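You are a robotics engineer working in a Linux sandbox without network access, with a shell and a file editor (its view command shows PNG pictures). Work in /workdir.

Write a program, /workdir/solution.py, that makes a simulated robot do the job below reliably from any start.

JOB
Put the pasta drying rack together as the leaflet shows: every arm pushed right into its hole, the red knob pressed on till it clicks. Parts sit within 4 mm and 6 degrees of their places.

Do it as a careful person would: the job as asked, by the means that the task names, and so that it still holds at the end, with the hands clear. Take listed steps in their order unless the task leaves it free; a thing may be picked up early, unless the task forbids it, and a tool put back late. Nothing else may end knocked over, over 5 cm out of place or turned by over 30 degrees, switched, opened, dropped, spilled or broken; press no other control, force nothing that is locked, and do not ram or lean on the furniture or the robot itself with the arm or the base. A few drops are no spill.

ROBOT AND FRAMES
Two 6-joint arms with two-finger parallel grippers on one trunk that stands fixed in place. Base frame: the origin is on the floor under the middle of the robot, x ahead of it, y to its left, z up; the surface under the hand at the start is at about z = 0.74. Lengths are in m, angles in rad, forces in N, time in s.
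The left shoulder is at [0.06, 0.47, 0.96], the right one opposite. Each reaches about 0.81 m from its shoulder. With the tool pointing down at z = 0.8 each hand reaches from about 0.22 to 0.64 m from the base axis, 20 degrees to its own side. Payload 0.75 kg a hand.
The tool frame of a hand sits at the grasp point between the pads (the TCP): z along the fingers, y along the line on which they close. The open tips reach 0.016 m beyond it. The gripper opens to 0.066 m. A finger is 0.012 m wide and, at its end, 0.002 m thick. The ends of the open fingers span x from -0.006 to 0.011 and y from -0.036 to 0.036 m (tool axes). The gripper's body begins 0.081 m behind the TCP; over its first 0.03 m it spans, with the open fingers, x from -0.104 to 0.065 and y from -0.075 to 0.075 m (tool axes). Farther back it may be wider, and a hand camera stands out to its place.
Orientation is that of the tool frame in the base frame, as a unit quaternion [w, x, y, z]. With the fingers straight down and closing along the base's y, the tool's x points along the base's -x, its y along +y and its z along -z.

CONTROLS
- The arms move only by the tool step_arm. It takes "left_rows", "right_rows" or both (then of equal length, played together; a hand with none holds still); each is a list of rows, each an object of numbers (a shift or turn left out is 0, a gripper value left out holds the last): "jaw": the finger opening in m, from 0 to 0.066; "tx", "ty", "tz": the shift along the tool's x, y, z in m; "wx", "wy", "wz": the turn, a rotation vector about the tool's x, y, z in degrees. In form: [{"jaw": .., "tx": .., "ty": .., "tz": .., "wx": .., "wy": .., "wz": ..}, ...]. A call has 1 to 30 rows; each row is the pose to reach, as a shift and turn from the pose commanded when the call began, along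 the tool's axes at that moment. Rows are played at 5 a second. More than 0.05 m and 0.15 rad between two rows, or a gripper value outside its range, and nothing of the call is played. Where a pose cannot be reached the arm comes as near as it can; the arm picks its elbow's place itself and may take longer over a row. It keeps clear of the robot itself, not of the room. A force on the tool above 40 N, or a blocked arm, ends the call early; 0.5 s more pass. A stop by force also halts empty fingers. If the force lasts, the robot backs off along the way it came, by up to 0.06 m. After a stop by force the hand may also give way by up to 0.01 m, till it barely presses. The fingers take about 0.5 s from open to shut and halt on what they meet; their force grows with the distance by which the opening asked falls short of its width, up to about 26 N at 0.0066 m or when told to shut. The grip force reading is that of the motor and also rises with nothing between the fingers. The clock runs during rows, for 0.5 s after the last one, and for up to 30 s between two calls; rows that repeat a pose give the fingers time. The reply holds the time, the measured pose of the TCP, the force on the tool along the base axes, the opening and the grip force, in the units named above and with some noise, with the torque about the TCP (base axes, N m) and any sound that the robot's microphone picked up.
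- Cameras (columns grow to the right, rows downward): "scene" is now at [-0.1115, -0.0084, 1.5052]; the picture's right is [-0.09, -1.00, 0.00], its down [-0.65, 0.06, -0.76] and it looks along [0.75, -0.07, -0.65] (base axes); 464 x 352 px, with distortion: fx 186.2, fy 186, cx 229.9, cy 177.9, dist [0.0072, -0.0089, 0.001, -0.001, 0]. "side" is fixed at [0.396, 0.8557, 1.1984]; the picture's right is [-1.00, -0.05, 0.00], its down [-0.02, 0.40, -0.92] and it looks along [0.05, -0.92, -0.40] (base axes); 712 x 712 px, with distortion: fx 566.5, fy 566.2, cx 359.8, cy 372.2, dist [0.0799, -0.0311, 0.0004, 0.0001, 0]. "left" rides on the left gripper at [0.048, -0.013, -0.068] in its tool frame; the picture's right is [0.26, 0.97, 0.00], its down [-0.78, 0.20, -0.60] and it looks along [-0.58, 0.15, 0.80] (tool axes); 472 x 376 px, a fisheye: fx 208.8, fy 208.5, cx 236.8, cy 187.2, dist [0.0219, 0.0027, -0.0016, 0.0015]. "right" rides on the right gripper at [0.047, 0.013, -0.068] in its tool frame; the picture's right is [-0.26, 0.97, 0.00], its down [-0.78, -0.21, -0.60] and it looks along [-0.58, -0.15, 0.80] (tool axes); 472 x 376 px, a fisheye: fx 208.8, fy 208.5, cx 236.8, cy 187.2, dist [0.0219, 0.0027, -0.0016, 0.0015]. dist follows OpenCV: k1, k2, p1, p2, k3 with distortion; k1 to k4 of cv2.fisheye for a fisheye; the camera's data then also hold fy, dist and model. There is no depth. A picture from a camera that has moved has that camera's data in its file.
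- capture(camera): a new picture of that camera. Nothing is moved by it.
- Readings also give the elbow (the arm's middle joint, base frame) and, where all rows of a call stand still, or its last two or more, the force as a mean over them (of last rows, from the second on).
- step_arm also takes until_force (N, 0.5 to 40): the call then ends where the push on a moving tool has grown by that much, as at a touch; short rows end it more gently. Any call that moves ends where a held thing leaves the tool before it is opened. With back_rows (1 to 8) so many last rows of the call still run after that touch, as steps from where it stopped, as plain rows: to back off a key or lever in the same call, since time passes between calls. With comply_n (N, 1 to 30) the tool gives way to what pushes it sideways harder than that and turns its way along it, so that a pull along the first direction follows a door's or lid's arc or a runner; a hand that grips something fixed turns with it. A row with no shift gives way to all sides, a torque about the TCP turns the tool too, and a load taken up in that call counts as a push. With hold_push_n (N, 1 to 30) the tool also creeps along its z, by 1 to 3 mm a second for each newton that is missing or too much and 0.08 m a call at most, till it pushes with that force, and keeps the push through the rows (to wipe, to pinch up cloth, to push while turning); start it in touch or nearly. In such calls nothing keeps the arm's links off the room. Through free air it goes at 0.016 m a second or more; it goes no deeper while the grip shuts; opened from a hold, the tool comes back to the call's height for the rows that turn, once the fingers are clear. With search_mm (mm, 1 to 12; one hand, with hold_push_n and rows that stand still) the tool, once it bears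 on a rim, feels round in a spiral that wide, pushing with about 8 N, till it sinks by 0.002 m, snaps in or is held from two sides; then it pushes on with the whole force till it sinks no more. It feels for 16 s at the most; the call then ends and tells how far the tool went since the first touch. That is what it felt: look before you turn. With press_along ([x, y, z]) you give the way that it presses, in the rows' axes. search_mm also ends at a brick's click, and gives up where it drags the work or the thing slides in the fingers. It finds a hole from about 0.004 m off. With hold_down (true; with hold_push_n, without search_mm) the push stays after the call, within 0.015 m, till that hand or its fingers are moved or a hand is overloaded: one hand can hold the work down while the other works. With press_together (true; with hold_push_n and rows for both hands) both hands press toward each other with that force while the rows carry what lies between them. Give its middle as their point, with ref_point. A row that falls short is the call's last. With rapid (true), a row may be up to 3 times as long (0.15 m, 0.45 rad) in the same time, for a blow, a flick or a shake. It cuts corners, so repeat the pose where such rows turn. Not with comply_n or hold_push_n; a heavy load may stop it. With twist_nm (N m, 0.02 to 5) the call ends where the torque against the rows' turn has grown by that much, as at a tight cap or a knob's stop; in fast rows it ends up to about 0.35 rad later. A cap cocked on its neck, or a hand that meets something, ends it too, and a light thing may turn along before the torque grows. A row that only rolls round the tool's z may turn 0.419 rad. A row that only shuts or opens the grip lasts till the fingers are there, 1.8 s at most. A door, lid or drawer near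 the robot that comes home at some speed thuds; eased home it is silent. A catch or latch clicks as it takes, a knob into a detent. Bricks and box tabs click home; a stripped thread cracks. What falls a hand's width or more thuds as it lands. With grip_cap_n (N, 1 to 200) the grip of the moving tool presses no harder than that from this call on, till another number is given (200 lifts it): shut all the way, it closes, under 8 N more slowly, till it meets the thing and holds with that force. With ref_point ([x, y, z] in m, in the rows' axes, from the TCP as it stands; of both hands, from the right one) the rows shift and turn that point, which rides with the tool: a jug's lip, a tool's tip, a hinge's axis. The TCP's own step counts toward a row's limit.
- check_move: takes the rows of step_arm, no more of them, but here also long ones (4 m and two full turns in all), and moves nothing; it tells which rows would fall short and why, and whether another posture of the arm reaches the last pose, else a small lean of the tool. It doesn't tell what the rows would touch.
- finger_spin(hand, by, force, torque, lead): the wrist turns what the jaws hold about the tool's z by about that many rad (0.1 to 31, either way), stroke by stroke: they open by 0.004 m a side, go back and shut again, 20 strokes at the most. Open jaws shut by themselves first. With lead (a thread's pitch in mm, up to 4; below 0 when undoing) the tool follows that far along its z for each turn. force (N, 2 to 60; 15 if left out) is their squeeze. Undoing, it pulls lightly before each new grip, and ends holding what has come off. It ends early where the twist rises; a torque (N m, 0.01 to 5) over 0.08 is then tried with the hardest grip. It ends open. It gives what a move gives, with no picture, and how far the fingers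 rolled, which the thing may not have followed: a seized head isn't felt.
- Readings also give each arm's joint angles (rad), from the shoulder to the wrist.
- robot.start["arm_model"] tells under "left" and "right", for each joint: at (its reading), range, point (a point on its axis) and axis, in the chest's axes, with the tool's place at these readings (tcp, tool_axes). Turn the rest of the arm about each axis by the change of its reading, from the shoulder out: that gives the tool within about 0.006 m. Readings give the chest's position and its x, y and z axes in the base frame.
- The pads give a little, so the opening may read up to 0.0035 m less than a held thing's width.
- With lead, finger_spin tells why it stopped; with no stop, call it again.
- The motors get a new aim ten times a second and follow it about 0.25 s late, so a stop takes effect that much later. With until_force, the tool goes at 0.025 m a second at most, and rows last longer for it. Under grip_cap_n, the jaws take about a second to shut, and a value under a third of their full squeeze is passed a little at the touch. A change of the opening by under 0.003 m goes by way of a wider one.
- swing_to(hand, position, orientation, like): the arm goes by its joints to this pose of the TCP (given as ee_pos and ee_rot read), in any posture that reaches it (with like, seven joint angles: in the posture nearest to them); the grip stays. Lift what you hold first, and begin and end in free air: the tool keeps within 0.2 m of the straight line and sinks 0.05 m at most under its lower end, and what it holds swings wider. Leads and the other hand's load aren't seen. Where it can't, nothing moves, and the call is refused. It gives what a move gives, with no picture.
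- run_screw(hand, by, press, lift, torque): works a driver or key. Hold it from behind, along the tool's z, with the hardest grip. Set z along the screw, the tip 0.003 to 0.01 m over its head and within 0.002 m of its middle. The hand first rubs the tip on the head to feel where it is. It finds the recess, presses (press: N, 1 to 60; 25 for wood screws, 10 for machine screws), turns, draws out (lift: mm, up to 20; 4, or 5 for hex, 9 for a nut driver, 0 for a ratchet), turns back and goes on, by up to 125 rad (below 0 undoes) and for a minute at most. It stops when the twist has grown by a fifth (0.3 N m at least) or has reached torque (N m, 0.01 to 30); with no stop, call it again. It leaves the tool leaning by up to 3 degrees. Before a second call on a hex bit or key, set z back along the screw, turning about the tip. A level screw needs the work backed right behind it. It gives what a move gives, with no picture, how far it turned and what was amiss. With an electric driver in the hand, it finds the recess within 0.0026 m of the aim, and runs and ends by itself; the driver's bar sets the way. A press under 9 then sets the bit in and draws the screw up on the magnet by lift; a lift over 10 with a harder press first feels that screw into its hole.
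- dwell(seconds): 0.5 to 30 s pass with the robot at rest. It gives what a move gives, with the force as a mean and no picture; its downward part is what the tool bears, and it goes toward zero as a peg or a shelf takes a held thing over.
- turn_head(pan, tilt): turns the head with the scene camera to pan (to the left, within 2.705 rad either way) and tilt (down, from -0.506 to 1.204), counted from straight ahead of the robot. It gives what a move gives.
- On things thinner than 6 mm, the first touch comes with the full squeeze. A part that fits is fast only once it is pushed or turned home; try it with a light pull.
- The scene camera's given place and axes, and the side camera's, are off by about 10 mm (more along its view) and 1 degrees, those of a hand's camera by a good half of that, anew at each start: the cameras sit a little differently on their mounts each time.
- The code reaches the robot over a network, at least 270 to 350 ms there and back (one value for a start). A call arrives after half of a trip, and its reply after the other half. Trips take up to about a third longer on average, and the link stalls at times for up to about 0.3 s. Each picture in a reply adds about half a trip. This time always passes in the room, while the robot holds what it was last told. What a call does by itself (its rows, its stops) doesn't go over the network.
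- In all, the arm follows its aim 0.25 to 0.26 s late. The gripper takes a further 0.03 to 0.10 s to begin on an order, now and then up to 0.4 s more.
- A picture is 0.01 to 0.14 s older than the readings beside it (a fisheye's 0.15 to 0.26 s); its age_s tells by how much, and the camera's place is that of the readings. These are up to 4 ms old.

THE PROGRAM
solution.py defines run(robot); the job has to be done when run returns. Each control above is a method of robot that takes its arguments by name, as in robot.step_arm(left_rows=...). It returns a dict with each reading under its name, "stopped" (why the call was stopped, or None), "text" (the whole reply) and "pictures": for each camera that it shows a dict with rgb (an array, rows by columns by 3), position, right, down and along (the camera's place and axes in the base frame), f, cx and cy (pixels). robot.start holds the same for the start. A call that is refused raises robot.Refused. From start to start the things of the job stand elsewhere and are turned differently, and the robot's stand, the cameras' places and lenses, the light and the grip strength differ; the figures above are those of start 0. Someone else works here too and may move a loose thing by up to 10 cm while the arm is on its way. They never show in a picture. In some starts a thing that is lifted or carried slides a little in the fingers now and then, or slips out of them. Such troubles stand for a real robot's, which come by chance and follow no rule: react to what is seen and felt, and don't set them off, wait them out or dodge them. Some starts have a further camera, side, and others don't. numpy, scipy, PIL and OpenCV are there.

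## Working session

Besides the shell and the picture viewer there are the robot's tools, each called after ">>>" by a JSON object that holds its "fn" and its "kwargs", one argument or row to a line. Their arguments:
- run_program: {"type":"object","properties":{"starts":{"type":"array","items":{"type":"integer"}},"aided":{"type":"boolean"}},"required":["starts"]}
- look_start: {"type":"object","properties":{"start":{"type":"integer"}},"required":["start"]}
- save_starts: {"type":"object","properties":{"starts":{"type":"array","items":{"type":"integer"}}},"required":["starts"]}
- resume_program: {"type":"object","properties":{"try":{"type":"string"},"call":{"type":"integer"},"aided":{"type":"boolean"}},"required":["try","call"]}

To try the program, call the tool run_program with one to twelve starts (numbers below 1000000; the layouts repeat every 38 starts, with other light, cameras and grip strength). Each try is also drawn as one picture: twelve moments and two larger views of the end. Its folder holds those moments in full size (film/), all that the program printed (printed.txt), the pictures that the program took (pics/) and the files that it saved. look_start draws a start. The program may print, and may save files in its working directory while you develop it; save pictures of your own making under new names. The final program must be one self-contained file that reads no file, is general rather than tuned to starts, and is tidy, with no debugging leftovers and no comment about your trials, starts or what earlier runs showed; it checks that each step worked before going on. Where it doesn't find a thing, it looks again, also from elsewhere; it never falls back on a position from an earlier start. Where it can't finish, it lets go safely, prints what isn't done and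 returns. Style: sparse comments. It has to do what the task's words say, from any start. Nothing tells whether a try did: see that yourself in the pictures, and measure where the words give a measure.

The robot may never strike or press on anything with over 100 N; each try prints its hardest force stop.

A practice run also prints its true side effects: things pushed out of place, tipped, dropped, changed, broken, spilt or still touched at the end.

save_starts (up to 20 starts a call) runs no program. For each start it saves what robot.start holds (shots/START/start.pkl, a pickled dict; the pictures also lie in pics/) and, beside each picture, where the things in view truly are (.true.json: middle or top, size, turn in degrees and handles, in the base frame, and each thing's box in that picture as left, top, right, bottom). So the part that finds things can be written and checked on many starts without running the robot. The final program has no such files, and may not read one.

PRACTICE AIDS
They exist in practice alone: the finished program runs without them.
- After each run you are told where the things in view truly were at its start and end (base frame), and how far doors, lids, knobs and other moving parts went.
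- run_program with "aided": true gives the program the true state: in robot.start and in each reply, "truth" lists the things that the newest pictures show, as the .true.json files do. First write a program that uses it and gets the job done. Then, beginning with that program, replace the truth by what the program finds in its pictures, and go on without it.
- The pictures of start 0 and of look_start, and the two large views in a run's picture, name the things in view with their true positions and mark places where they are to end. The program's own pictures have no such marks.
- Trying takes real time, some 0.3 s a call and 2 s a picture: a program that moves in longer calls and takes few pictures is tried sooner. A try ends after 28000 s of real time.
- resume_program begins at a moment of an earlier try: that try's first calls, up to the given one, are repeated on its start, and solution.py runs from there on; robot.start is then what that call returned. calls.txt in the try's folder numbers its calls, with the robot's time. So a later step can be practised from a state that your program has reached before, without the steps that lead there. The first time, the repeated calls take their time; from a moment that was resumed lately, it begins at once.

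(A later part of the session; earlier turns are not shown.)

```bash
cd /workdir; cat src/a_geo.py src/d_arm.py src/e_rig.py
```

```text
"""Puts the pasta drying rack together: post into foot, eight arms from the bottom up, knob on top."""
import copy
import itertools
from dataclasses import dataclass
from functools import partial

import cv2
import numpy as np
from numpy.linalg import inv, norm
from scipy.sparse.csgraph import dijkstra
from scipy.spatial.transform import Rotation

X, Y, Z = np.eye(3)
DEG = np.pi / 180


# ---------------------------------------------------------------- poses

def unit(v):
    v = np.asarray(v, float)
    return v / (norm(v, axis=-1, keepdims=True) + 1e-12)


def rot(v):
    return Rotation.from_rotvec(v).as_matrix()


def rotvec(T):
    return Rotation.from_matrix(T[:3, :3]).as_rotvec()


def frame(p=(0, 0, 0), R=np.eye(3)):
    T = np.eye(4)
    T[:3, :3], T[:3, 3] = R, p
    return T


def turn(v):
    return frame(R=rot(v))


def apply(T, P):
    return np.asarray(P) @ T[:3, :3].T + T[:3, 3]


def twist(x):
    return frame(x[:3], rot(x[3:]))


def gap(A, B):
    """The shift and turn, in A's axes, that take A to B."""
    D = inv(A) @ B
    return np.r_[D[:3, 3], rotvec(D)]


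def blend(A, B, share):
    return A @ twist(gap(A, B) * share)


def between(a, b):
    """The smallest rotation that takes direction a to b."""
    axis = np.cross(a, b)
    return rot(unit(axis) * np.arctan2(norm(axis), np.dot(a, b)))


def respun(T, like):
    """T, spun about its own z so that it lies as near as it can to like."""
    return frame(T[:3, 3], between(like[:3, 2], T[:3, 2]) @ like[:3, :3])


def adjoint(T):
    A = np.kron(np.eye(2), T[:3, :3])
    A[:3, 3:] = np.cross(T[:3, 3], T[:3, :3].T).T
    return A


def fuse(estimates):
    """The mean of poses that come with their covariances."""
    first = estimates[0][0]
    pull = sum(inv(cov) @ gap(first, T) for T, cov in estimates)
    return first @ twist(np.linalg.solve(sum(inv(cov) for _, cov in estimates), pull))


def heading(v):
    return np.arctan2(v[1], v[0])


def wrap(angle, period=2 * np.pi):
    return (angle + period / 2) % period - period / 2


def aim(azimuth, pitch, roll=0.0):
    """Tool axes: fingers toward azimuth, pitch below level; at roll 0 the camera is underneath."""
    return rot(Z * azimuth) @ rot(Y * (np.pi / 2 + pitch)) @ rot(Z * roll)


# ---------------------------------------------------------------- arm geometry and path planning

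SHOULDER = np.array([0.06, -0.47, 0.96])
UPPER, FORE, HAND, BEND = 0.30594, 0.3, 0.2, 0.1974
LOW = np.array([-3.054, -1.815, 0.035, -3.054, -1.833, -3.054])
HIGH = np.array([3.054, 1.2217, 3.107, 3.054, 2.199, 3.054])

# Bodies are sets of balls: x, y, z, radius.
FINGER = np.array([[3, 2, 11, 6], [3, 4, 0, 9], [3, 7, -13, 13], [-7, 11, -28, 13], [14, 11, -28, 13],
                   [-10, 15, -42, 15], [18, 15, -42, 15], [3, 18, -62, 22]]) / 1000
PALM = np.array([[x, y, -85, 20] for x in (-11, 17) for y in (-60, -30, 0, 30, 60)]
                + [[56, 13, -80, 14], [-4, 0, -110, 32], [0, 0, -145, 37], [0, 0, -175, 35], [0, 0, -200, 35],
                   [-80, 0, -112, 30], [-45, 0, -120, 20]]) / 1000
NOTHING = np.zeros((0, 4))


def rod(a, b, r):
    n = int(norm(np.subtract(b, a)) / max(1.2 * r, 0.015)) + 2
    return np.c_[np.linspace(a, b, n), np.full(n, r)]


def placed(T, balls):
    return np.c_[apply(T, balls[:, :3]), balls[:, 3]]


def shell(balls):
    """Points on the skin of the balls."""
    return (balls[:, None, :3] + balls[:, None, 3:] * unit(lattice(*[(-1, 0, 1)] * 3))).reshape(-1, 3)


def spin(axis, angles):
    return rot(np.outer(angles, axis))


class Chain:
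    """Kinematics of one arm, for many postures at once; the left arm mirrors the right."""

    def __init__(self, side):
        self.flip = np.array([1, -1.0 if side == "left" else 1, 1])
        self.shoulder = SHOULDER * self.flip

    def links(self, q):
        q = np.atleast_2d(q)
        base = spin(Z, q[:, 0])
        elbow = SHOULDER + (base @ spin(Y, q[:, 1] + BEND))[..., 2] * UPPER
        fore = base @ spin(Y, q[:, 1] + q[:, 2])
        wrist = elbow + fore[..., 2] * FORE
        R = fore @ spin(Z, q[:, 3]) @ spin(Y, q[:, 4]) @ spin(Z, q[:, 5])
        T = np.tile(np.eye(4), (len(q), 1, 1))
        T[:, :3, :3], T[:, :3, 3] = R * np.outer(self.flip, self.flip), (wrist + R[..., 2] * HAND) * self.flip
        return elbow * self.flip, wrist * self.flip, T

    def forward(self, q):
        T = self.links(q)[2]
        return T if np.ndim(q) == 2 else T[0]

    def inverse(self, T):
        """Both wrist solutions for each pose, and their margin to the limits (below 0: out of reach)."""
        T = np.reshape(T, (-1, 4, 4))
        R = T[:, :3, :3] * np.outer(self.flip, self.flip)
        w = T[:, :3, 3] * self.flip - R[..., 2] * HAND - SHOULDER
        reach = norm(w, axis=1)
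        d = np.clip(reach, 0.05, UPPER + FORE - 1e-6)
        yaw, lean = np.arctan2(w[:, 1], w[:, 0]), np.arctan2(norm(w[:, :2], axis=1), w[:, 2])
        upper = lean - np.arccos((UPPER ** 2 + d * d - FORE ** 2) / (2 * UPPER * d))
        fore = lean + np.arccos((FORE ** 2 + d * d - UPPER ** 2) / (2 * FORE * d))
        W = (spin(Z, yaw) @ spin(Y, fore)).transpose(0, 2, 1) @ R
        q = np.stack([np.c_[yaw, upper - BEND, fore - upper + BEND, np.arctan2(s * W[:, 1, 2], s * W[:, 0, 2]),
                            s * np.arccos(np.clip(W[:, 2, 2], -1, 1)), np.arctan2(s * W[:, 2, 1], -s * W[:, 2, 0])]
                      for s in (1, -1)], 1)
        margin = np.minimum(np.minimum(q - LOW, HIGH - q).min(2), 6 * (UPPER + FORE - reach)[:, None])
        return q, margin

    def trace(self, poses, q):
        """The postures that lead on from q through the poses; None if the arm can't follow."""
        path = []
        for options, margin in zip(*self.inverse(np.array(poses))):
            k = np.abs(options - q).max(1).argmin()
            if margin[k] < 0 or np.abs(options[k] - q).max() > 1.7:
                return None
            q = options[k]
            path.append(q)

    def ease(self, tracks, branch=0):
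        """Postures along each track of poses, and how easily the arm follows it (below 0: it can't)."""
        q, margin = self.inverse(np.array(tracks))
        q = q[:, branch].reshape(len(tracks), -1, 6)
        margin = np.minimum(margin[:, branch].reshape(q.shape[:2]), np.abs(q[..., 4]) - 0.15).min(1)
        return q, np.clip(1.3 - np.abs(np.diff(q, axis=1, prepend=q[:, :1])).max((1, 2)), None, margin.clip(None, 0.35))

    def body(self, q, width, load=NOTHING):
        """Balls of fingers, load, palm and arm, in that order, for each posture."""
        elbow, wrist, T = self.links(q)
        finger = FINGER + [0, width / 2, 0, 0]
        hand = np.vstack([finger, finger * [1, -1, 1, 1], load, PALM * np.r_[self.flip, 1]])
        centres = hand[:, :3] @ T[:, :3, :3].transpose(0, 2, 1) + T[:, None, :3, 3]
        arm = [wrist + (elbow - wrist) * t for t in np.linspace(0.13, 1, 7)] + [(elbow + self.shoulder) / 2]
        radii = np.r_[hand[:, 3], [0.036] * 6, 0.05, 0.05]
        centres = np.concatenate([centres, np.stack(arm, 1)], 1)
        return np.concatenate([centres, np.broadcast_to(radii[:, None], centres.shape[:2] + (1,))], 2)


def spacing(bodies, balls):
    """For each ball of each body, the room to the nearest of the other balls."""
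    if not len(balls):
        return np.ones(bodies.shape[:2])
    P, O = np.float32(bodies[..., :3].reshape(-1, 3)), np.float32(balls[:, :3])
    near = [(np.sqrt(np.maximum((p * p).sum(1)[:, None] - 2 * p @ O.T + (O * O).sum(1), 0)) - np.float32(balls[:, 3])).min(1)
            for p in np.array_split(P, len(P) // 4000 + 1)]
    return np.concatenate(near).reshape(bodies.shape[:2]) - bodies[..., 3]


def steps(a, b, size=0.06):
    n = int(np.abs((b - a) * [1, 1, 1, 0.55, 0.55, 0.45]).max() / size) + 1
    return a + np.outer(np.arange(1, n + 1) / n, b - a)


def find_path(chain, start, goal, room):
    """Via postures from start to goal that keep clear of everything; room rates postures."""
    rng = np.random.default_rng(1)
    ends = room(np.array([start, goal]))
    nodes = [start, goal]
    for q in (start, goal):
        T = chain.forward(q)
        for up, back in ((0.06, 0), (0, 0.06), (0.06, 0.06), (0.15, 0.03), (0.1, 0.12), (0.25, 0.1)):
            lifted = chain.trace([frame(Z * up * t) @ T @ frame(-Z * back * t) for t in (0.3, 0.6, 1)], q)
            nodes += [] if lifted is None else [lifted[-1]]
    mixes = start + np.outer(rng.random(60), goal - start) + rng.normal([0, -0.35, 0, 0, 0, 0], 0.3, (60, 6))
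    mixes = np.clip(mixes, LOW + 0.1, HIGH - 0.1)
    nodes = np.vstack([nodes, mixes[room(mixes) > 0.05][:16]])
    cost = norm((nodes[:, None] - nodes) * [1, 1, 1, 0.3, 0.4, 0.2], axis=2) + 0.05
    checked = set()
    while True:
        total, before = dijkstra(np.where(np.isfinite(cost), cost, 0), indices=0, return_predecessors=True)
        if not np.isfinite(total[1]):
            return None
        route = [1]
        while route[0]:
            route.insert(0, before[route[0]])
        fresh = [edge for edge in zip(route, route[1:]) if edge not in checked]
        if not fresh:
            return nodes[route]
        for a, b in fresh:
            path = steps(nodes[a], nodes[b], 0.025)
            free, tips = room(path), chain.forward(path)[:, :3, 3]
            away = norm(tips[:, None] - chain.forward(nodes[:2])[:, :3, 3], axis=2)
            needed = np.minimum((ends - 0.004 + 0.1 * away).min(1), 0.015)
            wanted = np.minimum((ends + 0.4 * away).min(1), 0.05)
            cost[a, b] += np.inf if (free < needed).any() else 12 * np.maximum(wanted - free, 0).sum()
            checked.add((a, b))


# ---------------------------------------------------------------- driving the robot

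OPEN = 0.066


class Trouble(Exception):
    """A step didn't work."""


class Unseen(Trouble):
    """A thing wasn't where it was looked for."""


class Stuck(Trouble):
    """The held part has to be put down and taken anew."""


def friction_band(chain, q):
    """How far each joint rests from its command after a move up, and after a move down."""
    elbow, wrist, T = chain.links(q)
    way = unit(wrist - chain.shoulder - np.outer(wrist[:, 2] - chain.shoulder[2], Z))
    e, w, t = (((p - chain.shoulder) * way).sum(1) for p in (elbow, wrist, T[:, :3, 3]))
    a, b = (e + w + t)[:, None] / 3, ((w + t) / 2 - e)[:, None]
    up = np.array([-1.5, 0, -11, -4, 0.3, -0.8]) + a * [0, 13, 0, 0, 0, 0] + b * [0, 0, 38, 0, 0, 0]
    down = np.array([0.6, 3.6, 3, -1.4, 4.2, 0.2]) + a * [0, 77, 0, 0, 0, 0] + b * [0, 0, 32, 0, 0, 0]
    return up / 1000, down / 1000


def straight(A, B, step=0.01):
    x = gap(A, B)
    n = int(max(norm(x[:3]) / step, norm(x[3:]) / (5 * step))) + 1
    return [A @ twist(x * (k + 1) / n) for k in range(n)]


class Arm(Chain):
    def __init__(self, rig, side):
        super().__init__(side)
        self.rig, self.side = rig, side
        self.command, self.bias = self.pose, np.zeros(6)
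        self.mount = self.camera_fix = None
        self.part = self.held = None

    def reading(self, name):
        return self.rig.state[f"{self.side}_{name}"]

    @property
    def pose(self):
        return frame(self.reading("ee_pos"), Rotation.from_quat(np.roll(self.reading("ee_rot"), -1)).as_matrix())

    @property
    def q(self):
        return np.delete(self.reading("joint angles"), 2)

    @property
    def width(self):
        return self.reading("width")

    @property
    def load(self):
        return placed(self.held, self.part.balls) if self.part else NOTHING

    def balls(self):
        return self.body(self.q, self.width, self.load)[0]

    def play(self, poses, jaw=None, **options):
        rows = []
        for T in poses:
            rows += straight(rows[-1] if rows else self.command, T, 0.028)
        for k in range(0, len(rows), 30):
            shifts = [gap(self.command, T) * np.repeat([1, 1 / DEG], 3) for T in rows[k:k + 30]]
            shifts = [dict(zip(("tx", "ty", "tz", "wx", "wy", "wz"), x.tolist())) for x in shifts]
            shifts = shifts if jaw is None else [dict(x, jaw=jaw) for x in shifts]
            reply = self.rig.call("step_arm", **{self.side + "_rows": shifts}, **options)
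            self.command = rows[k:k + 30][-1]
            if reply["stopped"]:
                self.resync()
                raise Trouble(f"the {self.side} arm was stopped: {reply['stopped']}")

    def lead(self, path, before):
        """The commands that bring the joints to the postures of path in spite of friction and sag."""
        way = np.clip(np.diff(path, axis=0, prepend=before[None]) / 0.001, -1, 1)
        up, down = friction_band(self, path)
        return path - (up + down) / 2 - way * (up - down) / 2 - self.bias

    def exact_q(self):
        path = self.trace([self.pose], self.q)
        return self.q if path is None else path[0]

    def learn(self, q):
        miss = self.exact_q() - q
        if np.abs(miss).max() < 0.1:
            self.bias = np.clip(self.bias + 0.6 * np.clip(miss, -0.02, 0.02), -0.04, 0.04)

    def swing(self, q):
        order = self.lead(q[None], self.q)[0]
        T = self.forward(order)
        reply = self.rig.call("swing_to", hand=self.side, position=T[:3, 3].tolist(), like=np.insert(order, 2, 0).tolist(),
                              orientation=np.roll(Rotation.from_matrix(T[:3, :3]).as_quat(), 1).tolist())
        self.command = T
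        return reply

    def resync(self):
        try:
            self.swing(self.q)
        except Trouble:
            self.command = self.pose

    def slide(self, *poses, step=0.01, free=True, **options):
        """Straight from where the hand is through the poses; free: nothing is touched at the end."""
        line_up = [self.pose]
        for T in poses:
            line_up += straight(line_up[-1], T, step)
        path = self.trace(line_up[1:], self.q)
        if path is None:
            raise Trouble(f"the {self.side} arm can't reach")
        self.play(self.forward(self.lead(path, self.exact_q())), **options)
        if free:
            self.learn(path[-1])

    def settle(self, T, tolerance=0.001, tries=4):
        for _ in range(tries):
            x = gap(self.pose, T)
            if norm(x[:3]) < tolerance and norm(x[3:]) < 15 * tolerance:
                break
            self.slide(T)

    def glide(self, q, **options):
        self.play(self.forward(self.lead(steps(self.q, q), self.q)), **options)

    def rise(self, height=1.1):
        """Lifts the hand by the shoulder, which takes it straight up at first."""
        path = self.q - np.outer(np.arange(0, 1, 0.02), np.eye(6)[1])
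        self.glide(path[np.argmax(self.forward(path)[:, 2, 3] > height)])

    def nudge(self, shift):
        self.play([frame(shift) @ self.command])

    def stages(self, a, b):
        """Splits a joint move so that the tool runs nearly straight in each part."""
        tips = self.forward(np.linspace(a, b, 9))[:, :3, 3]
        if norm(tips - np.linspace(tips[0], tips[-1], 9), axis=1).max() < 0.035 and np.abs(b - a).max() < 2:
            return [b]
        return self.stages(a, (a + b) / 2) + self.stages((a + b) / 2, b)

    def travel(self, goal, jaw=None, ignore=()):
        width = max(self.width, jaw or 0)
        route = find_path(self, self.q, goal, lambda q: self.rig.room(self, q, width, self.load, ignore))
        if route is None:
            raise Trouble(f"no clear way for the {self.side} arm")
        for a, b in zip(route, route[1:]):
            for q in self.stages(a, b):
                try:
                    stopped = self.swing(q)["stopped"]
                except Trouble:
                    stopped = self.glide(q)
                if stopped or np.abs(self.q - q).max() > 0.25:
                    self.resync()
                    raise Trouble(f"the {self.side} arm was stopped on its way: {stopped}")
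        self.learn(goal)
        if jaw is not None and abs(jaw - self.width) > 0.002:
            self.grip(jaw)

    def grip(self, jaw):
        self.play([self.command] * 2, min(jaw, OPEN))

    def look(self):
        view = View(self.rig.picture(self.side))
        view.pose = view.pose @ self.camera_fix
        view.tool = view.pose @ inv(self.mount)
        return view.without(finger_hulls(view.tool, self.width))

    def calibrate(self):
        """Finds how the camera truly sits on the hand from the outline of the open fingers."""
        view = View(self.rig.picture(self.side))
        fit = view.search(fingers_shape(self.width), self.pose, spread(0.006, 0.008, view.eye(self.pose)), 4000)
        if fit.share < 0.65:
            return False
        self.mount = inv(fit.pose) @ view.pose
        self.camera_fix = inv(view.pose) @ self.pose @ self.mount
        return True


class Rig:
    def __init__(self, robot):
        self.robot, self.state = robot, robot.start
        self.left, self.right = Arm(self, "left"), Arm(self, "right")
        self.arms = self.left, self.right
        self.bodies, self.slabs, self.snaps = {}, [], 0

    def call(self, name, **arguments):
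        try:
            reply = getattr(self.robot, name)(**arguments)
        except self.robot.Refused as refusal:
            raise Trouble(f"{name} was refused: {refusal}")
        self.snaps += any(word in str(reply.get("heard")) for word in ("snap", "click"))
        if "left_ee_pos" in reply:
            self.state = reply
        return reply

    def picture(self, camera):
        return self.call("capture", camera=camera)["pictures"][camera]

    def other(self, arm):
        return self.left if arm is self.right else self.right

    def room(self, arm, q, width, load=NOTHING, ignore=()):
        """How clear the arm is of the table, the things and the other arm in each posture."""
        bodies = arm.body(q, width, load)
        things = [balls for name, balls in self.bodies.items() if name not in ignore]
        things += [] if "other arm" in ignore else [self.other(arm).balls()]
        x, z, r = bodies[..., 0], bodies[..., 2], bodies[..., 3]
        room = np.minimum(spacing(bodies, np.vstack(things + [NOTHING])), z - r - TABLE)
        for T, half in self.slabs:
            P = apply(inv(T), bodies[..., :3])
            outside = np.dstack([np.abs(P[..., :2]) - half, P[..., 2]])
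            room = np.minimum(room, norm(outside.clip(0), axis=2) - r)
        trunk = np.maximum(x - 0.17, z - 0.92) - r
        return np.minimum(room, trunk).min(1)
```

```bash
cd /workdir; cat src/b_vis.py src/c_shapes.py src/c_tones.py
```

```text
# ---------------------------------------------------------------- pictures and edge fitting
# A shape maps the eye's place in a thing's frame to its visible edge points.
# Each point is a row: place, tangent, and the way to the brighter side (zero if not known).

def line(a, b, n, bright=(0, 0, 0)):
    a, b = np.asarray(a, float), np.asarray(b, float)
    P = a + np.outer((np.arange(n) + 0.5) / n, b - a)
    return np.c_[P, np.tile(np.r_[unit(b - a), bright], (n, 1))]


def arc(r, z, middle, half, n, bright=0):
    t = middle + half * ((2 * np.arange(n) + 1) / n - 1)
    out = np.c_[np.cos(t), np.sin(t), 0 * t]
    return np.c_[r * out + z * Z, np.cross(Z, out), bright * out]


def flanks(eye, r, z0, z1, n, bright=0):
    half = np.arccos(min(r / norm(eye[:2]), 1))
    outs = [rot(Z * (heading(eye) + s * half)) @ X for s in (1, -1)]
    return np.vstack([line(r * o + z0 * Z, r * o + z1 * Z, n, bright * o) for o in outs])


def moved(T, E):
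    return np.c_[apply(T, E[:, :3]), E[:, 3:6] @ T[:3, :3].T, E[:, 6:] @ T[:3, :3].T]


def spread(shift, angle, pivot=(0, 0, 0)):
    """Covariance of a pose, in its own axes, that may shift and may turn about pivot."""
    A = np.eye(6)
    A[:3, 3:] = np.cross(np.asarray(pivot, float), np.eye(3)).T
    return A @ np.diag(np.r_[np.ones(3) * shift, np.ones(3) * angle] ** 2) @ A.T


@dataclass
class Fit:
    pose: np.ndarray
    info: np.ndarray
    share: float
    surprise: float
    score: float


def best_fit(fits):
    return max(fits, key=lambda fit: fit.score)


class View:
    def __init__(self, picture, pose=None):
        self.rgb = picture["rgb"].astype(np.float32)
        u, _, v = np.linalg.svd(np.c_[picture["right"], picture["down"], picture["along"]])
        self.pose = frame(picture["position"], u @ v) if pose is None else pose
        self.fisheye = picture["model"] == "fisheye"
        self.dist = [float(k) for k in picture["dist"]]
        self.focal = np.float32([picture["f"], picture["fy"]])
        self.centre = np.float32([picture["cx"], picture["cy"]])
        rows, cols = np.indices(self.rgb.shape[:2])
        self.free = np.ones(rows.shape, np.float32)
        if self.fisheye:
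            self.free[np.hypot(cols - self.centre[0], rows - self.centre[1]) > 228] = 0
        self.level = np.percentile(self.rgb[self.free > 0].mean(1), 75) / 170
        self.maps = {}

    def lens(self, P):
        x, y, z, k = P[..., 0], P[..., 1], P[..., 2], self.dist
        if self.fisheye:
            r = np.sqrt(x * x + y * y) + 1e-9
            t = np.arctan2(r, z)
            s = np.minimum(t * t, 2.5)
            g = t * (1 + s * (k[0] + s * (k[1] + s * (k[2] + s * k[3])))) / r
            u, v = x * g, y * g
        else:
            x, y = x / np.maximum(z, 1e-3), y / np.maximum(z, 1e-3)
            s = np.minimum(x * x + y * y, 2.5)
            g = 1 + s * (k[0] + s * (k[1] + s * k[4]))
            u = x * g + 2 * k[2] * x * y + k[3] * (s + 2 * x * x)
            v = y * g + 2 * k[3] * x * y + k[2] * (s + 2 * y * y)
        return np.stack([u, v], -1) * self.focal + self.centre

    def project(self, P):
        return self.lens(apply(inv(self.pose), P))

    def eye(self, T):
        return apply(inv(T), self.pose[:3, 3])

    def sample(self, uv, image=None):
        image = self.rgb if image is None else image
        flat = uv.reshape(-1, 2).astype(np.float32)
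        grid = np.resize(flat, (len(flat) // 1024 + 1, 1024, 2))
        out = cv2.remap(image, grid, None, cv2.INTER_LINEAR).reshape((-1,) + image.shape[2:])
        return out[:len(flat)].reshape(uv.shape[:-1] + image.shape[2:])

    def without(self, bodies):
        """The picture less what the convex bodies, each given by points, cover of it."""
        rest = copy.copy(self)
        rest.free, rest.maps = self.free.copy(), {}
        for P in bodies:
            hull = cv2.convexHull(np.clip(self.project(P), -2000, 2000).astype(np.int32))
            cv2.fillConvexPoly(rest.free, hull, 0)
            cv2.polylines(rest.free, [hull], True, 0, 5)
        return rest

    def doubt(self, T, shift=0.0, yaw=0.0):
        """How far from T a thing may show: the hand's own error, and its being shifted or turned on the table."""
        A = adjoint(inv(frame(R=T[:3, :3])))
        return spread(0.005, 0.04, self.eye(T)) + A @ spread([shift, shift, 0.2 * shift], [0, 0, yaw]) @ A.T

    def upright(self, T, height):
        """T without the hand's tilt, for a thing known to stand upright at this height."""
        eye, R = self.pose[:3, 3], between(T[:3, 2], Z)
        return frame(np.r_[(eye + R @ (T[:3, 3] - eye))[:2], height], R @ T[:3, :3])

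    def linearise(self, T, E):
        """Pixels of the edge points, their normals and polarity, and how they move with T."""
        M = inv(self.pose) @ T
        P = apply(M, E[:, :3])
        uv = self.lens(P)
        G = np.stack([self.lens(P + 1e-5 * M[:3, i]) - uv for i in range(3)], -1) / 1e-5
        normal = unit(np.einsum("nij,nj->ni", G, E[:, 3:6]))[:, ::-1] * [-1, 1]
        g = np.einsum("ni,nij->nj", normal, G)
        return uv, normal, np.sign((g * E[:, 6:]).sum(1)), np.c_[g, np.cross(E[:, :3], g)]

    def probe(self, uv, normal, polarity, reach):
        """Offset and weight of the likeliest edge along each normal."""
        s = np.arange(-reach - 1, reach + 1.01, 0.5)
        at = uv[:, None] + s[:, None] * normal[:, None]
        along = (normal[:, ::-1] * [-1, 1])[:, None]
        profile = sum(self.sample(at + k * along) for k in (-1.2, 0, 1.2)) / 3
        step = (profile[:, 2:] - profile[:, :-2]) / self.level
        free = self.sample(at, self.free) > 0.99
        g = norm(step, axis=2) * (step.sum(2) * polarity[:, None] >= 0)
        peak = (g[:, 1:-1] >= g[:, 2:]) & (g[:, 1:-1] > g[:, :-2]) & free[:, :-4] & free[:, 4:]
        rank = peak * np.sqrt(g[:, 1:-1]) * np.exp(-(s[2:-2] / reach) ** 2)
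        n, i = np.arange(len(uv)), rank.argmax(1)
        a, b, c = g[n, i], g[n, i + 1], g[n, i + 2]
        weight = (rank.max(1) > 0) * np.clip((b - 2.5) / 8, 0, 1)
        offset = s[i + 2] + 0.25 * (a - c) / np.minimum(a - 2 * b + c, -1e-6)
        return np.where(weight > 0, offset, 0), weight, free[:, len(s) // 2 - 2:len(s) // 2 + 3].all(1)

    def refine(self, shape, T, cov, reaches=(5, 3, 2, 2), prior=None):
        prior, stiff = T if prior is None else prior, inv(cov) * 0.5
        for reach in reaches:
            uv, normal, polarity, J = self.linearise(T, shape(self.eye(T)))
            offset, weight, seen = self.probe(uv, normal, polarity, reach)
            pull, dx = stiff @ gap(T, prior), np.zeros(6)
            for width in reach * np.array([0.8, 0.5, 0.35, 0.3]):
                w = weight / (1 + ((J @ dx - offset) / width) ** 2) ** 2
                info = J.T @ (J * w[:, None]) + stiff
                dx = np.linalg.solve(info, J.T @ (w * offset) + pull)
            T = T @ twist(dx)
        hits = (np.sqrt(weight) * np.exp(-((J @ dx - offset) / 0.8) ** 2))[seen].sum()
        surprise = gap(prior, T) @ stiff @ gap(prior, T)
        return Fit(T, info, hits / max(seen.sum(), 0.3 * len(seen)), surprise, hits - 0.3 * seen.sum() - surprise)

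    def edge_maps(self, slack):
        """Edge strength within slack pixels, for 16 directions with a polarity and 16 without."""
        if slack not in self.maps:
            soft = cv2.GaussianBlur(self.rgb, (0, 0), 0.8) / (8 * self.level)
            gx, gy = cv2.Sobel(soft, -1, 1, 0), cv2.Sobel(soft, -1, 0, 1)
            steps = [gx * float(np.cos(a)) + gy * float(np.sin(a)) for a in np.arange(8) * np.pi / 8]
            sizes = [np.sqrt(cv2.transform(s * s, np.ones((1, 3)))) for s in steps]
            free = cv2.erode(self.free, np.ones((3, 3)))
            plain = [np.maximum(sizes[k] - sizes[k - 4], 0) * free for k in range(8)]
            plain = [m / (m + 6) for m in plain]
            signed = [plain[k % 8] * ((cv2.transform(steps[k % 8], np.ones((1, 3))) > 0) == (k < 8)) for k in range(16)]
            disc = cv2.getStructuringElement(cv2.MORPH_ELLIPSE, (2 * slack + 1,) * 2)
            maps = [cv2.GaussianBlur(cv2.dilate(m, disc), (0, 0), 0.5 + 0.5 * slack) for m in signed + plain]
            maps = [(m - 0.5 * cv2.blur(m, (41, 41)) - 0.1) * free for m in maps]
            self.maps[slack] = np.pad(np.stack(maps + maps[16:]), ((0, 0), (1, 1), (1, 1)))
        return self.maps[slack]

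    def rate(self, T, E, x, slack):
        """How well the edges E match at each of the poses T @ twist(x)."""
        M, maps = inv(self.pose) @ T, self.edge_maps(slack)
        R = np.float32(M[:3, :3] @ rot(x[:, 3:])).transpose(0, 2, 1)
        t = np.float32(apply(M, x[:, :3]))[:, None]
        uv = self.lens(np.float32(E[:, :3]) @ R + t)
        d = self.lens(np.float32(E[:, :3] + 1e-3 * E[:, 3:6]) @ R + t) - uv
        polarity = self.linearise(T, E)[2]
        way = np.rint(np.arctan2(d[..., 0], -d[..., 1]) * (8 / np.pi)).astype(np.int32)
        way = (way + 8 * (polarity < 0)) % 16 + 16 * (polarity == 0)
        col, row = (np.clip(uv[..., i] + 1.5, 0, maps.shape[2 - i] - 1).astype(np.int32) for i in (0, 1))
        return maps[way, row, col].mean(1)

    def search(self, shape, T, cov, count=12000):
        """The best fit of the shape anywhere within cov of T."""
        rng, root = np.random.default_rng(0), np.linalg.cholesky(cov)
        E = shape(self.eye(T))
        shown = self.sample(self.project(apply(T, E[:, :3])), np.ones_like(self.free)) > 0
        E = E[shown] if shown.sum() > 15 else E
        E = E[::len(E) // 60 + 1]
        J = self.linearise(T, E)[3] @ root
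        metric = J.T @ J / len(J)
        x = rng.standard_normal((count, 6)) * 1.3
        for slack, keep in ((5, 150), (5, 100), (3, 60), (3, 40), (2, 20), (1, 8)):
            x = x[np.argsort(0.003 * (x * x).sum(1) - self.rate(T, E, x @ root.T, slack))]
            best = []
            while len(x) and len(best) < keep:
                best.append(x[0])
                x = x[(((x - x[0]) @ metric) * (x - x[0])).sum(1) > (slack + 1) ** 2]
            jitter = np.linalg.cholesky(inv(metric * 3 / slack ** 2 + np.eye(6) * 2))
            x = np.repeat(best, 3000 // len(best), 0)
            x = np.vstack([best, x + rng.standard_normal(x.shape) @ jitter.T])
        return best_fit(self.refine(shape, T @ twist(root @ b), cov, (4, 3, 2, 2), T) for b in best)

    def follow(self, shape, T, cov):
        """As search, but quick where the thing shows close to T."""
        fit = self.refine(shape, T, cov, (6, 4, 3, 2, 2))
        return fit if fit.share > 0.7 else best_fit([fit, self.search(shape, T, cov, 4000)])


# ---------------------------------------------------------------- the parts
# Frames: foot at the socket's mouth, post at the tenon's end, knob at the peg's end (all z up);
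# a dowel (one of the rack's arms) at its middle with z along it; a board at the middle of its top.

TABLE, BOARD_HEIGHT = 0.74, 0.012
FOOT_HALF, FOOT_HEIGHT, SOCKET_HALF = 0.08, 0.026, 0.0126
POST_R, POST_LENGTH, TENON_HALF, TENON_LENGTH = 0.02, 0.245, 0.011, 0.02
HOLE_DEPTH = 0.029
DOWEL_R, DOWEL_HALF = 0.006, 0.075
PEG_R, PEG_LENGTH = 0.0049, 0.0118
KNOB_PROFILE = np.c_[[0, 12.9, 13.6, 17.5, 17.4, 15.3, 4.2, 0], [11.8, 11.8, 15, 22.9, 31.7, 35.7, 43, 43]] / 1000
PAD = np.array([0.0037, 0, 0.002])
QUARTERS = [turn(Z * k * np.pi / 2) for k in range(4)]
HOLES = [turn(Z * 135 * DEG * i) @ frame([POST_R, 0, 0.1049 + 0.01662 * i], aim(np.pi, 0)) for i in range(8)]
BORE = arc(0.006, 0.003, 0, np.pi, 16, 1)


def countersink():
    out, depth = BORE[:, 6:], np.zeros(len(BORE))
    for _ in range(8):
        P = out * (0.0084 - 0.8 * depth)[:, None] + np.outer(depth, Z)
        depth = POST_R - np.sqrt(POST_R ** 2 - P[:, 1] ** 2)
    return np.c_[P, unit(np.roll(P, -1, 0) - np.roll(P, 1, 0)), out * (out[:, :1] < 0)]


RIM = countersink()


def fingers_shape(width):
    E = []
    for side in ([1, 1, 1], [1, -1, 1]):
        tip = np.array([PAD[0], width / 2, 0.016])
        for a, b, bright in (([-4.2, 0, 0], [4.2, 0, 0], Z), ([-5.5, 0, -1.5], [-10.6, 0, -30], -X),
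                             ([5.6, 0, -1.5], [12.5, 8.5, -30], X)):
            E.append(line((tip + np.array(a) / 1000) * side, (tip + np.array(b) / 1000) * side, 12, bright))
    return lambda eye: np.vstack(E)


def finger_hulls(tool, width):
    P = np.array([[-5.3, 0, 16], [5.3, 0, 16], [-5.3, 2, 16], [5.3, 2, 16], [-20, 0, -65], [22, 14, -37],
                  [24, 28, -40], [-24, 28, -40], [20, 10, -70], [20, 28, -70]]) / 1000 + [PAD[0], width / 2, 0]
    P = np.array([a + (b - a) * t for a in P for b in P for t in (0, 0.25, 0.5)])
    return apply(tool, P), apply(tool, P * [1, -1, 1])


def outline(half_x, half_y, r):
    E = []
    for k, Q in enumerate(QUARTERS):
        a, b = (half_y, half_x) if k % 2 else (half_x, half_y)
        E += [moved(Q, line([a, r - b, 0], [a, b - r, 0], 10, X)),
              moved(Q @ frame([a - r, b - r, 0]), arc(r, 0, np.pi / 4, np.pi / 4, 4, 1))]
    return np.vstack(E)


def slab(eye, E, height):
    facing = (unit(eye - E[:, :3]) * E[:, 6:]).sum(1)
    low, crease = E[facing > 0.1], E[facing > 0.3]
    low[:, 2] -= height
    crease[:, 6:] *= -1
    return np.vstack([E[facing < -0.05], low, crease])


FOOT_OUTLINE = outline(FOOT_HALF, FOOT_HALF, 0.0203)
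SOCKET = np.vstack([moved(Q, line([SOCKET_HALF, -0.01, 0], [SOCKET_HALF, 0.01, 0], 6, X)) for Q in QUARTERS])


def foot_shape(eye):
    E = slab(eye, FOOT_OUTLINE, FOOT_HEIGHT - 0.002)
    return np.vstack([E, SOCKET[unit(eye - SOCKET[:, :3])[:, 2] * 0.4 < np.abs((unit(eye) * SOCKET[:, 6:]).sum(1))]])


def plain_post_shape(eye):
    near = heading(eye)
    E = [flanks(eye, POST_R, TENON_LENGTH + 0.004, POST_LENGTH - 0.003, 30), arc(POST_R, TENON_LENGTH, near, 1.2, 12)]
    if eye[2] > POST_LENGTH + 0.01:
        E += [arc(POST_R - 0.0005, POST_LENGTH, near + np.pi, 1.2, 12), arc(0.005, POST_LENGTH, 0, np.pi, 8, 1)]
    else:
        E.append(arc(POST_R, POST_LENGTH - 0.0005, near, 1.2, 12))
    return np.vstack(E)


def post_shape(eye, first_open=0, tenon=True):
    E = [plain_post_shape(eye)]
    for H in HOLES[first_open:]:
        e = unit(apply(inv(H), eye))
        if e[2] < -0.35:
            bore = -e[2] - BORE[:, 6:] @ e > 0.15
            rim = (~bore | (np.abs(BORE[:, 6]) > 0.7)) & (RIM[:, 1] / POST_R * e[1] - e[2] > 0.15)
            E.append(moved(H, np.vstack([BORE[bore], RIM[rim]])))
    for Q in QUARTERS if tenon else ():
        e, h = Q[:3, :3].T @ eye, TENON_HALF
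        seen = TENON_LENGTH - 0.002 - max(e[2] - TENON_LENGTH, 0) * 0.009 / (norm(e[:2]) - POST_R)
        if e[0] > 0.03 and seen > 0:
            E.append(moved(Q, line([h, -0.009, 0], [h, 0.009, 0], 6)))
        if (e[0] > h) != (e[1] > h) and seen > 0:
            E.append(moved(Q, line([h, h, 0.002], [h, h, 0.002 + seen], 5)))
    return np.vstack(E)


def dowel_shape(eye, bright=0, span=(-DOWEL_HALF, DOWEL_HALF)):
    E = [flanks(eye, DOWEL_R, span[0] + 0.003, span[1] - 0.003, 18, bright)]
    for end in np.sign([z for z in span if abs(z) == DOWEL_HALF]):
        side = heading(eye) + (np.pi if eye[2] * end > DOWEL_HALF else 0)
        rim = arc(DOWEL_R - 0.0006, end * (DOWEL_HALF - 0.0003), side, 0.9, 9)
        rim[:, 8] = end * bright
        E.append(rim)
    return np.vstack(E)


def rack_shape(eye, count):
    """The post in its foot, with the roots of the arms that are in."""
    E = [post_shape(eye, count, False)]
    for H in HOLES[:count]:
        root = moved(H, flanks(apply(inv(H), eye), DOWEL_R, -0.04, -0.004, 6))
        ray = unit(eye[:2] - root[:, :2])
        ahead = -(root[:, :2] * ray).sum(1)
        E.append(root[(ahead < 0) | (norm(root[:, :2] + ray * ahead[:, None], axis=1) > POST_R + 0.001)])
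    return np.vstack(E)


def lathe(eye, profile):
    """Outline of a turned body whose profile is given as rows of radius and height."""
    (r, z), (dr, dz) = profile[:-1].T, np.diff(profile, axis=0).T
    edge = np.arccos(np.clip((dz * r + dr * (eye[2] - z)) / (dz * norm(eye[:2]) + 1e-12), -1, 1))
    E = []
    for (k, t), s in itertools.product(enumerate(edge), (1, -1)):
        if 0 < t < np.pi:
            E.append(moved(turn(Z * (heading(eye) + s * t)), line(*np.insert(profile[k:k + 2], 1, 0, 1), 4)))
        if k and abs(t - edge[k - 1]) > 0.25:
            E.append(arc(*profile[k], heading(eye) + s * (t + edge[k - 1]) / 2, abs(t - edge[k - 1]) / 2, 4))
    return np.vstack(E)


def knob_shape(eye, peg=True):
    E = [lathe(eye, KNOB_PROFILE)]
    seen = PEG_LENGTH - max(eye[2] - PEG_LENGTH, 0) * 0.008 / max(norm(eye[:2]) - 0.013, 1e-3)
    if peg and seen > 0.003:
        E += [flanks(eye, PEG_R, 0.001, seen - 0.001, 5), arc(PEG_R - 0.0003, 0, heading(eye), 1, 5)]
    return np.vstack(E)


# ---------------------------------------------------------------- finding things from afar
# A stencil's rows are points of a thing with a weight: above 0 on it, below 0 just beside it.

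CELL = 0.004
FIELD = np.stack(np.meshgrid(np.arange(0.12, 0.92, CELL), np.arange(-0.72, 0.72, CELL), 0, indexing="ij"), -1)[:, :, 0]

# Log brightness, red over green and green over blue, all against the table: mean, then spread.
TONES = {"table": [[0, 0, 0], [0.18, 0.025, 0.035]], "wood": [[-0.15, 0.045, 0.075], [0.22, 0.03, 0.045]],
         "foot": [[-0.4, 0.26, 0.14], [0.25, 0.06, 0.08]], "board": [[-0.9, -0.01, -0.07], [0.25, 0.06, 0.1]],
         "knob": [[-0.8, 0.75, 0], [0.45, 0.22, 0.25]]}


def lattice(xs, ys, zs):
    return np.array(list(itertools.product(xs, ys, zs)), float)


def stencil(on, beside):
    return np.vstack([np.c_[P, np.full(len(P), sign / len(P))] for P, sign in ((on, 1), (beside, -1))])


def bar_stencil(r, z0, z1):
    along, off = np.linspace(z0 + r / 2, z1 - r / 2, 14), 1.25 * r + 0.007
    ends = lattice([0], [-r / 2, 0, r / 2], [z0 - off, z1 + off])
    return stencil(lattice([0], [-r / 3, r / 3], along), np.vstack([lattice([0], [-off, off], along), ends]))


FOOT_STENCIL = stencil(np.vstack([outline(h, h, 0.02)[::2, :3] for h in (0.072, 0.045)]), outline(0.095, 0.095, 0.035)[:, :3])
RUNGS = [frame([-0.125 + 0.048 * k, 0, 0.018], aim(np.pi / 2, 0)) for k in range(4)]
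POST_STENCIL = bar_stencil(POST_R, TENON_LENGTH, POST_LENGTH)
DOWEL_STENCIL = bar_stencil(DOWEL_R, -DOWEL_HALF, DOWEL_HALF)
RUNG_STENCIL = stencil(lattice([0], [-0.018, 0.018], [-0.065, -0.03, 0, 0.03, 0.065]), lattice([0], [0], [-0.065, -0.03, 0, 0.03, 0.065]))
BOARD_STENCIL = np.vstack([stencil(outline(0.148, 0.088, 0.01)[:, :3], outline(0.165, 0.105, 0.02)[:, :3]),
                           stencil(lattice([0.05, 0.07], [-0.047, 0.047], [0]), lattice([-0.1, -0.053, -0.005], [-0.047, 0.047], [0.012])) * [1, 1, 1, 0.3]]
                          + [np.c_[apply(T, RUNG_STENCIL[:, :3]), 0.2 * RUNG_STENCIL[:, 3]] for T in RUNGS])
KNOB_STENCIL = stencil(arc(0.012, 0.027, 0, np.pi, 8)[:, :3], arc(0.034, 0.027, 0, np.pi, 12)[:, :3])


class Overview:
    """A picture sorted by colour and laid out on level planes."""

    def __init__(self, view):
        self.view, self.planes = view, {}
        r, g, b = np.log(cv2.GaussianBlur(view.rgb, (0, 0), 0.6) + 8).transpose(2, 0, 1)
        light = (r + g + b) / 3
        tone = np.dstack([light, r - g + 0.18 * light, g - b + 0.15 * light])
        uv = view.project(FIELD[45:170:3, 55:-55:3] + Z * TABLE)
        self.tone = tone - np.median(view.sample(uv, tone)[view.sample(uv, view.free) > 0.99], 0)
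        odds = {name: np.exp(-0.5 * (((self.tone - mean) / size) ** 2).sum(2)) for name, (mean, size) in TONES.items()}
        self.maps = {name: np.float32(p / (sum(odds.values()) + 0.005)) * view.free for name, p in odds.items()}

    def plane(self, name, z):
        if (name, z) not in self.planes:
            self.planes[name, z] = np.pad(self.view.sample(self.view.project(FIELD + Z * z), self.maps[name]), 80)
        return self.planes[name, z]

    def rate(self, name, marks, T):
        return self.view.sample(self.view.project(apply(T, marks[:, :3])), self.maps[name]) @ marks[:, 3]

    def scan(self, name, marks, stances, least, apart=0.1):
        """The best places, as score and pose, for a thing that rests in one of the stances."""
        scores = np.zeros((len(stances),) + FIELD.shape[:2], np.float32)
        for score, T in zip(scores, stances):
            for (x, y, z), weight in zip(apply(T, marks[:, :3]), marks[:, 3]):
                i, j = 80 + round(x / CELL), 80 + round(y / CELL)
                score += float(weight) * self.plane(name, round(z, 3))[i:i + len(score), j:j + score.shape[1]]
        best, found = scores.max(0), []
        while best.max() > least and len(found) < 4:
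            i, j = np.unravel_index(best.argmax(), best.shape)
            found.append((best[i, j], frame(FIELD[i, j]) @ stances[scores[:, i, j].argmax()]))
            best[norm(FIELD - FIELD[i, j], axis=2) < apart] = 0
        return found


def stances(z, span=0, step=1, R=np.eye(3)):
    return [frame(Z * z, rot(Z * a * DEG) @ R) for a in np.arange(0, span + step / 2, step)]
```

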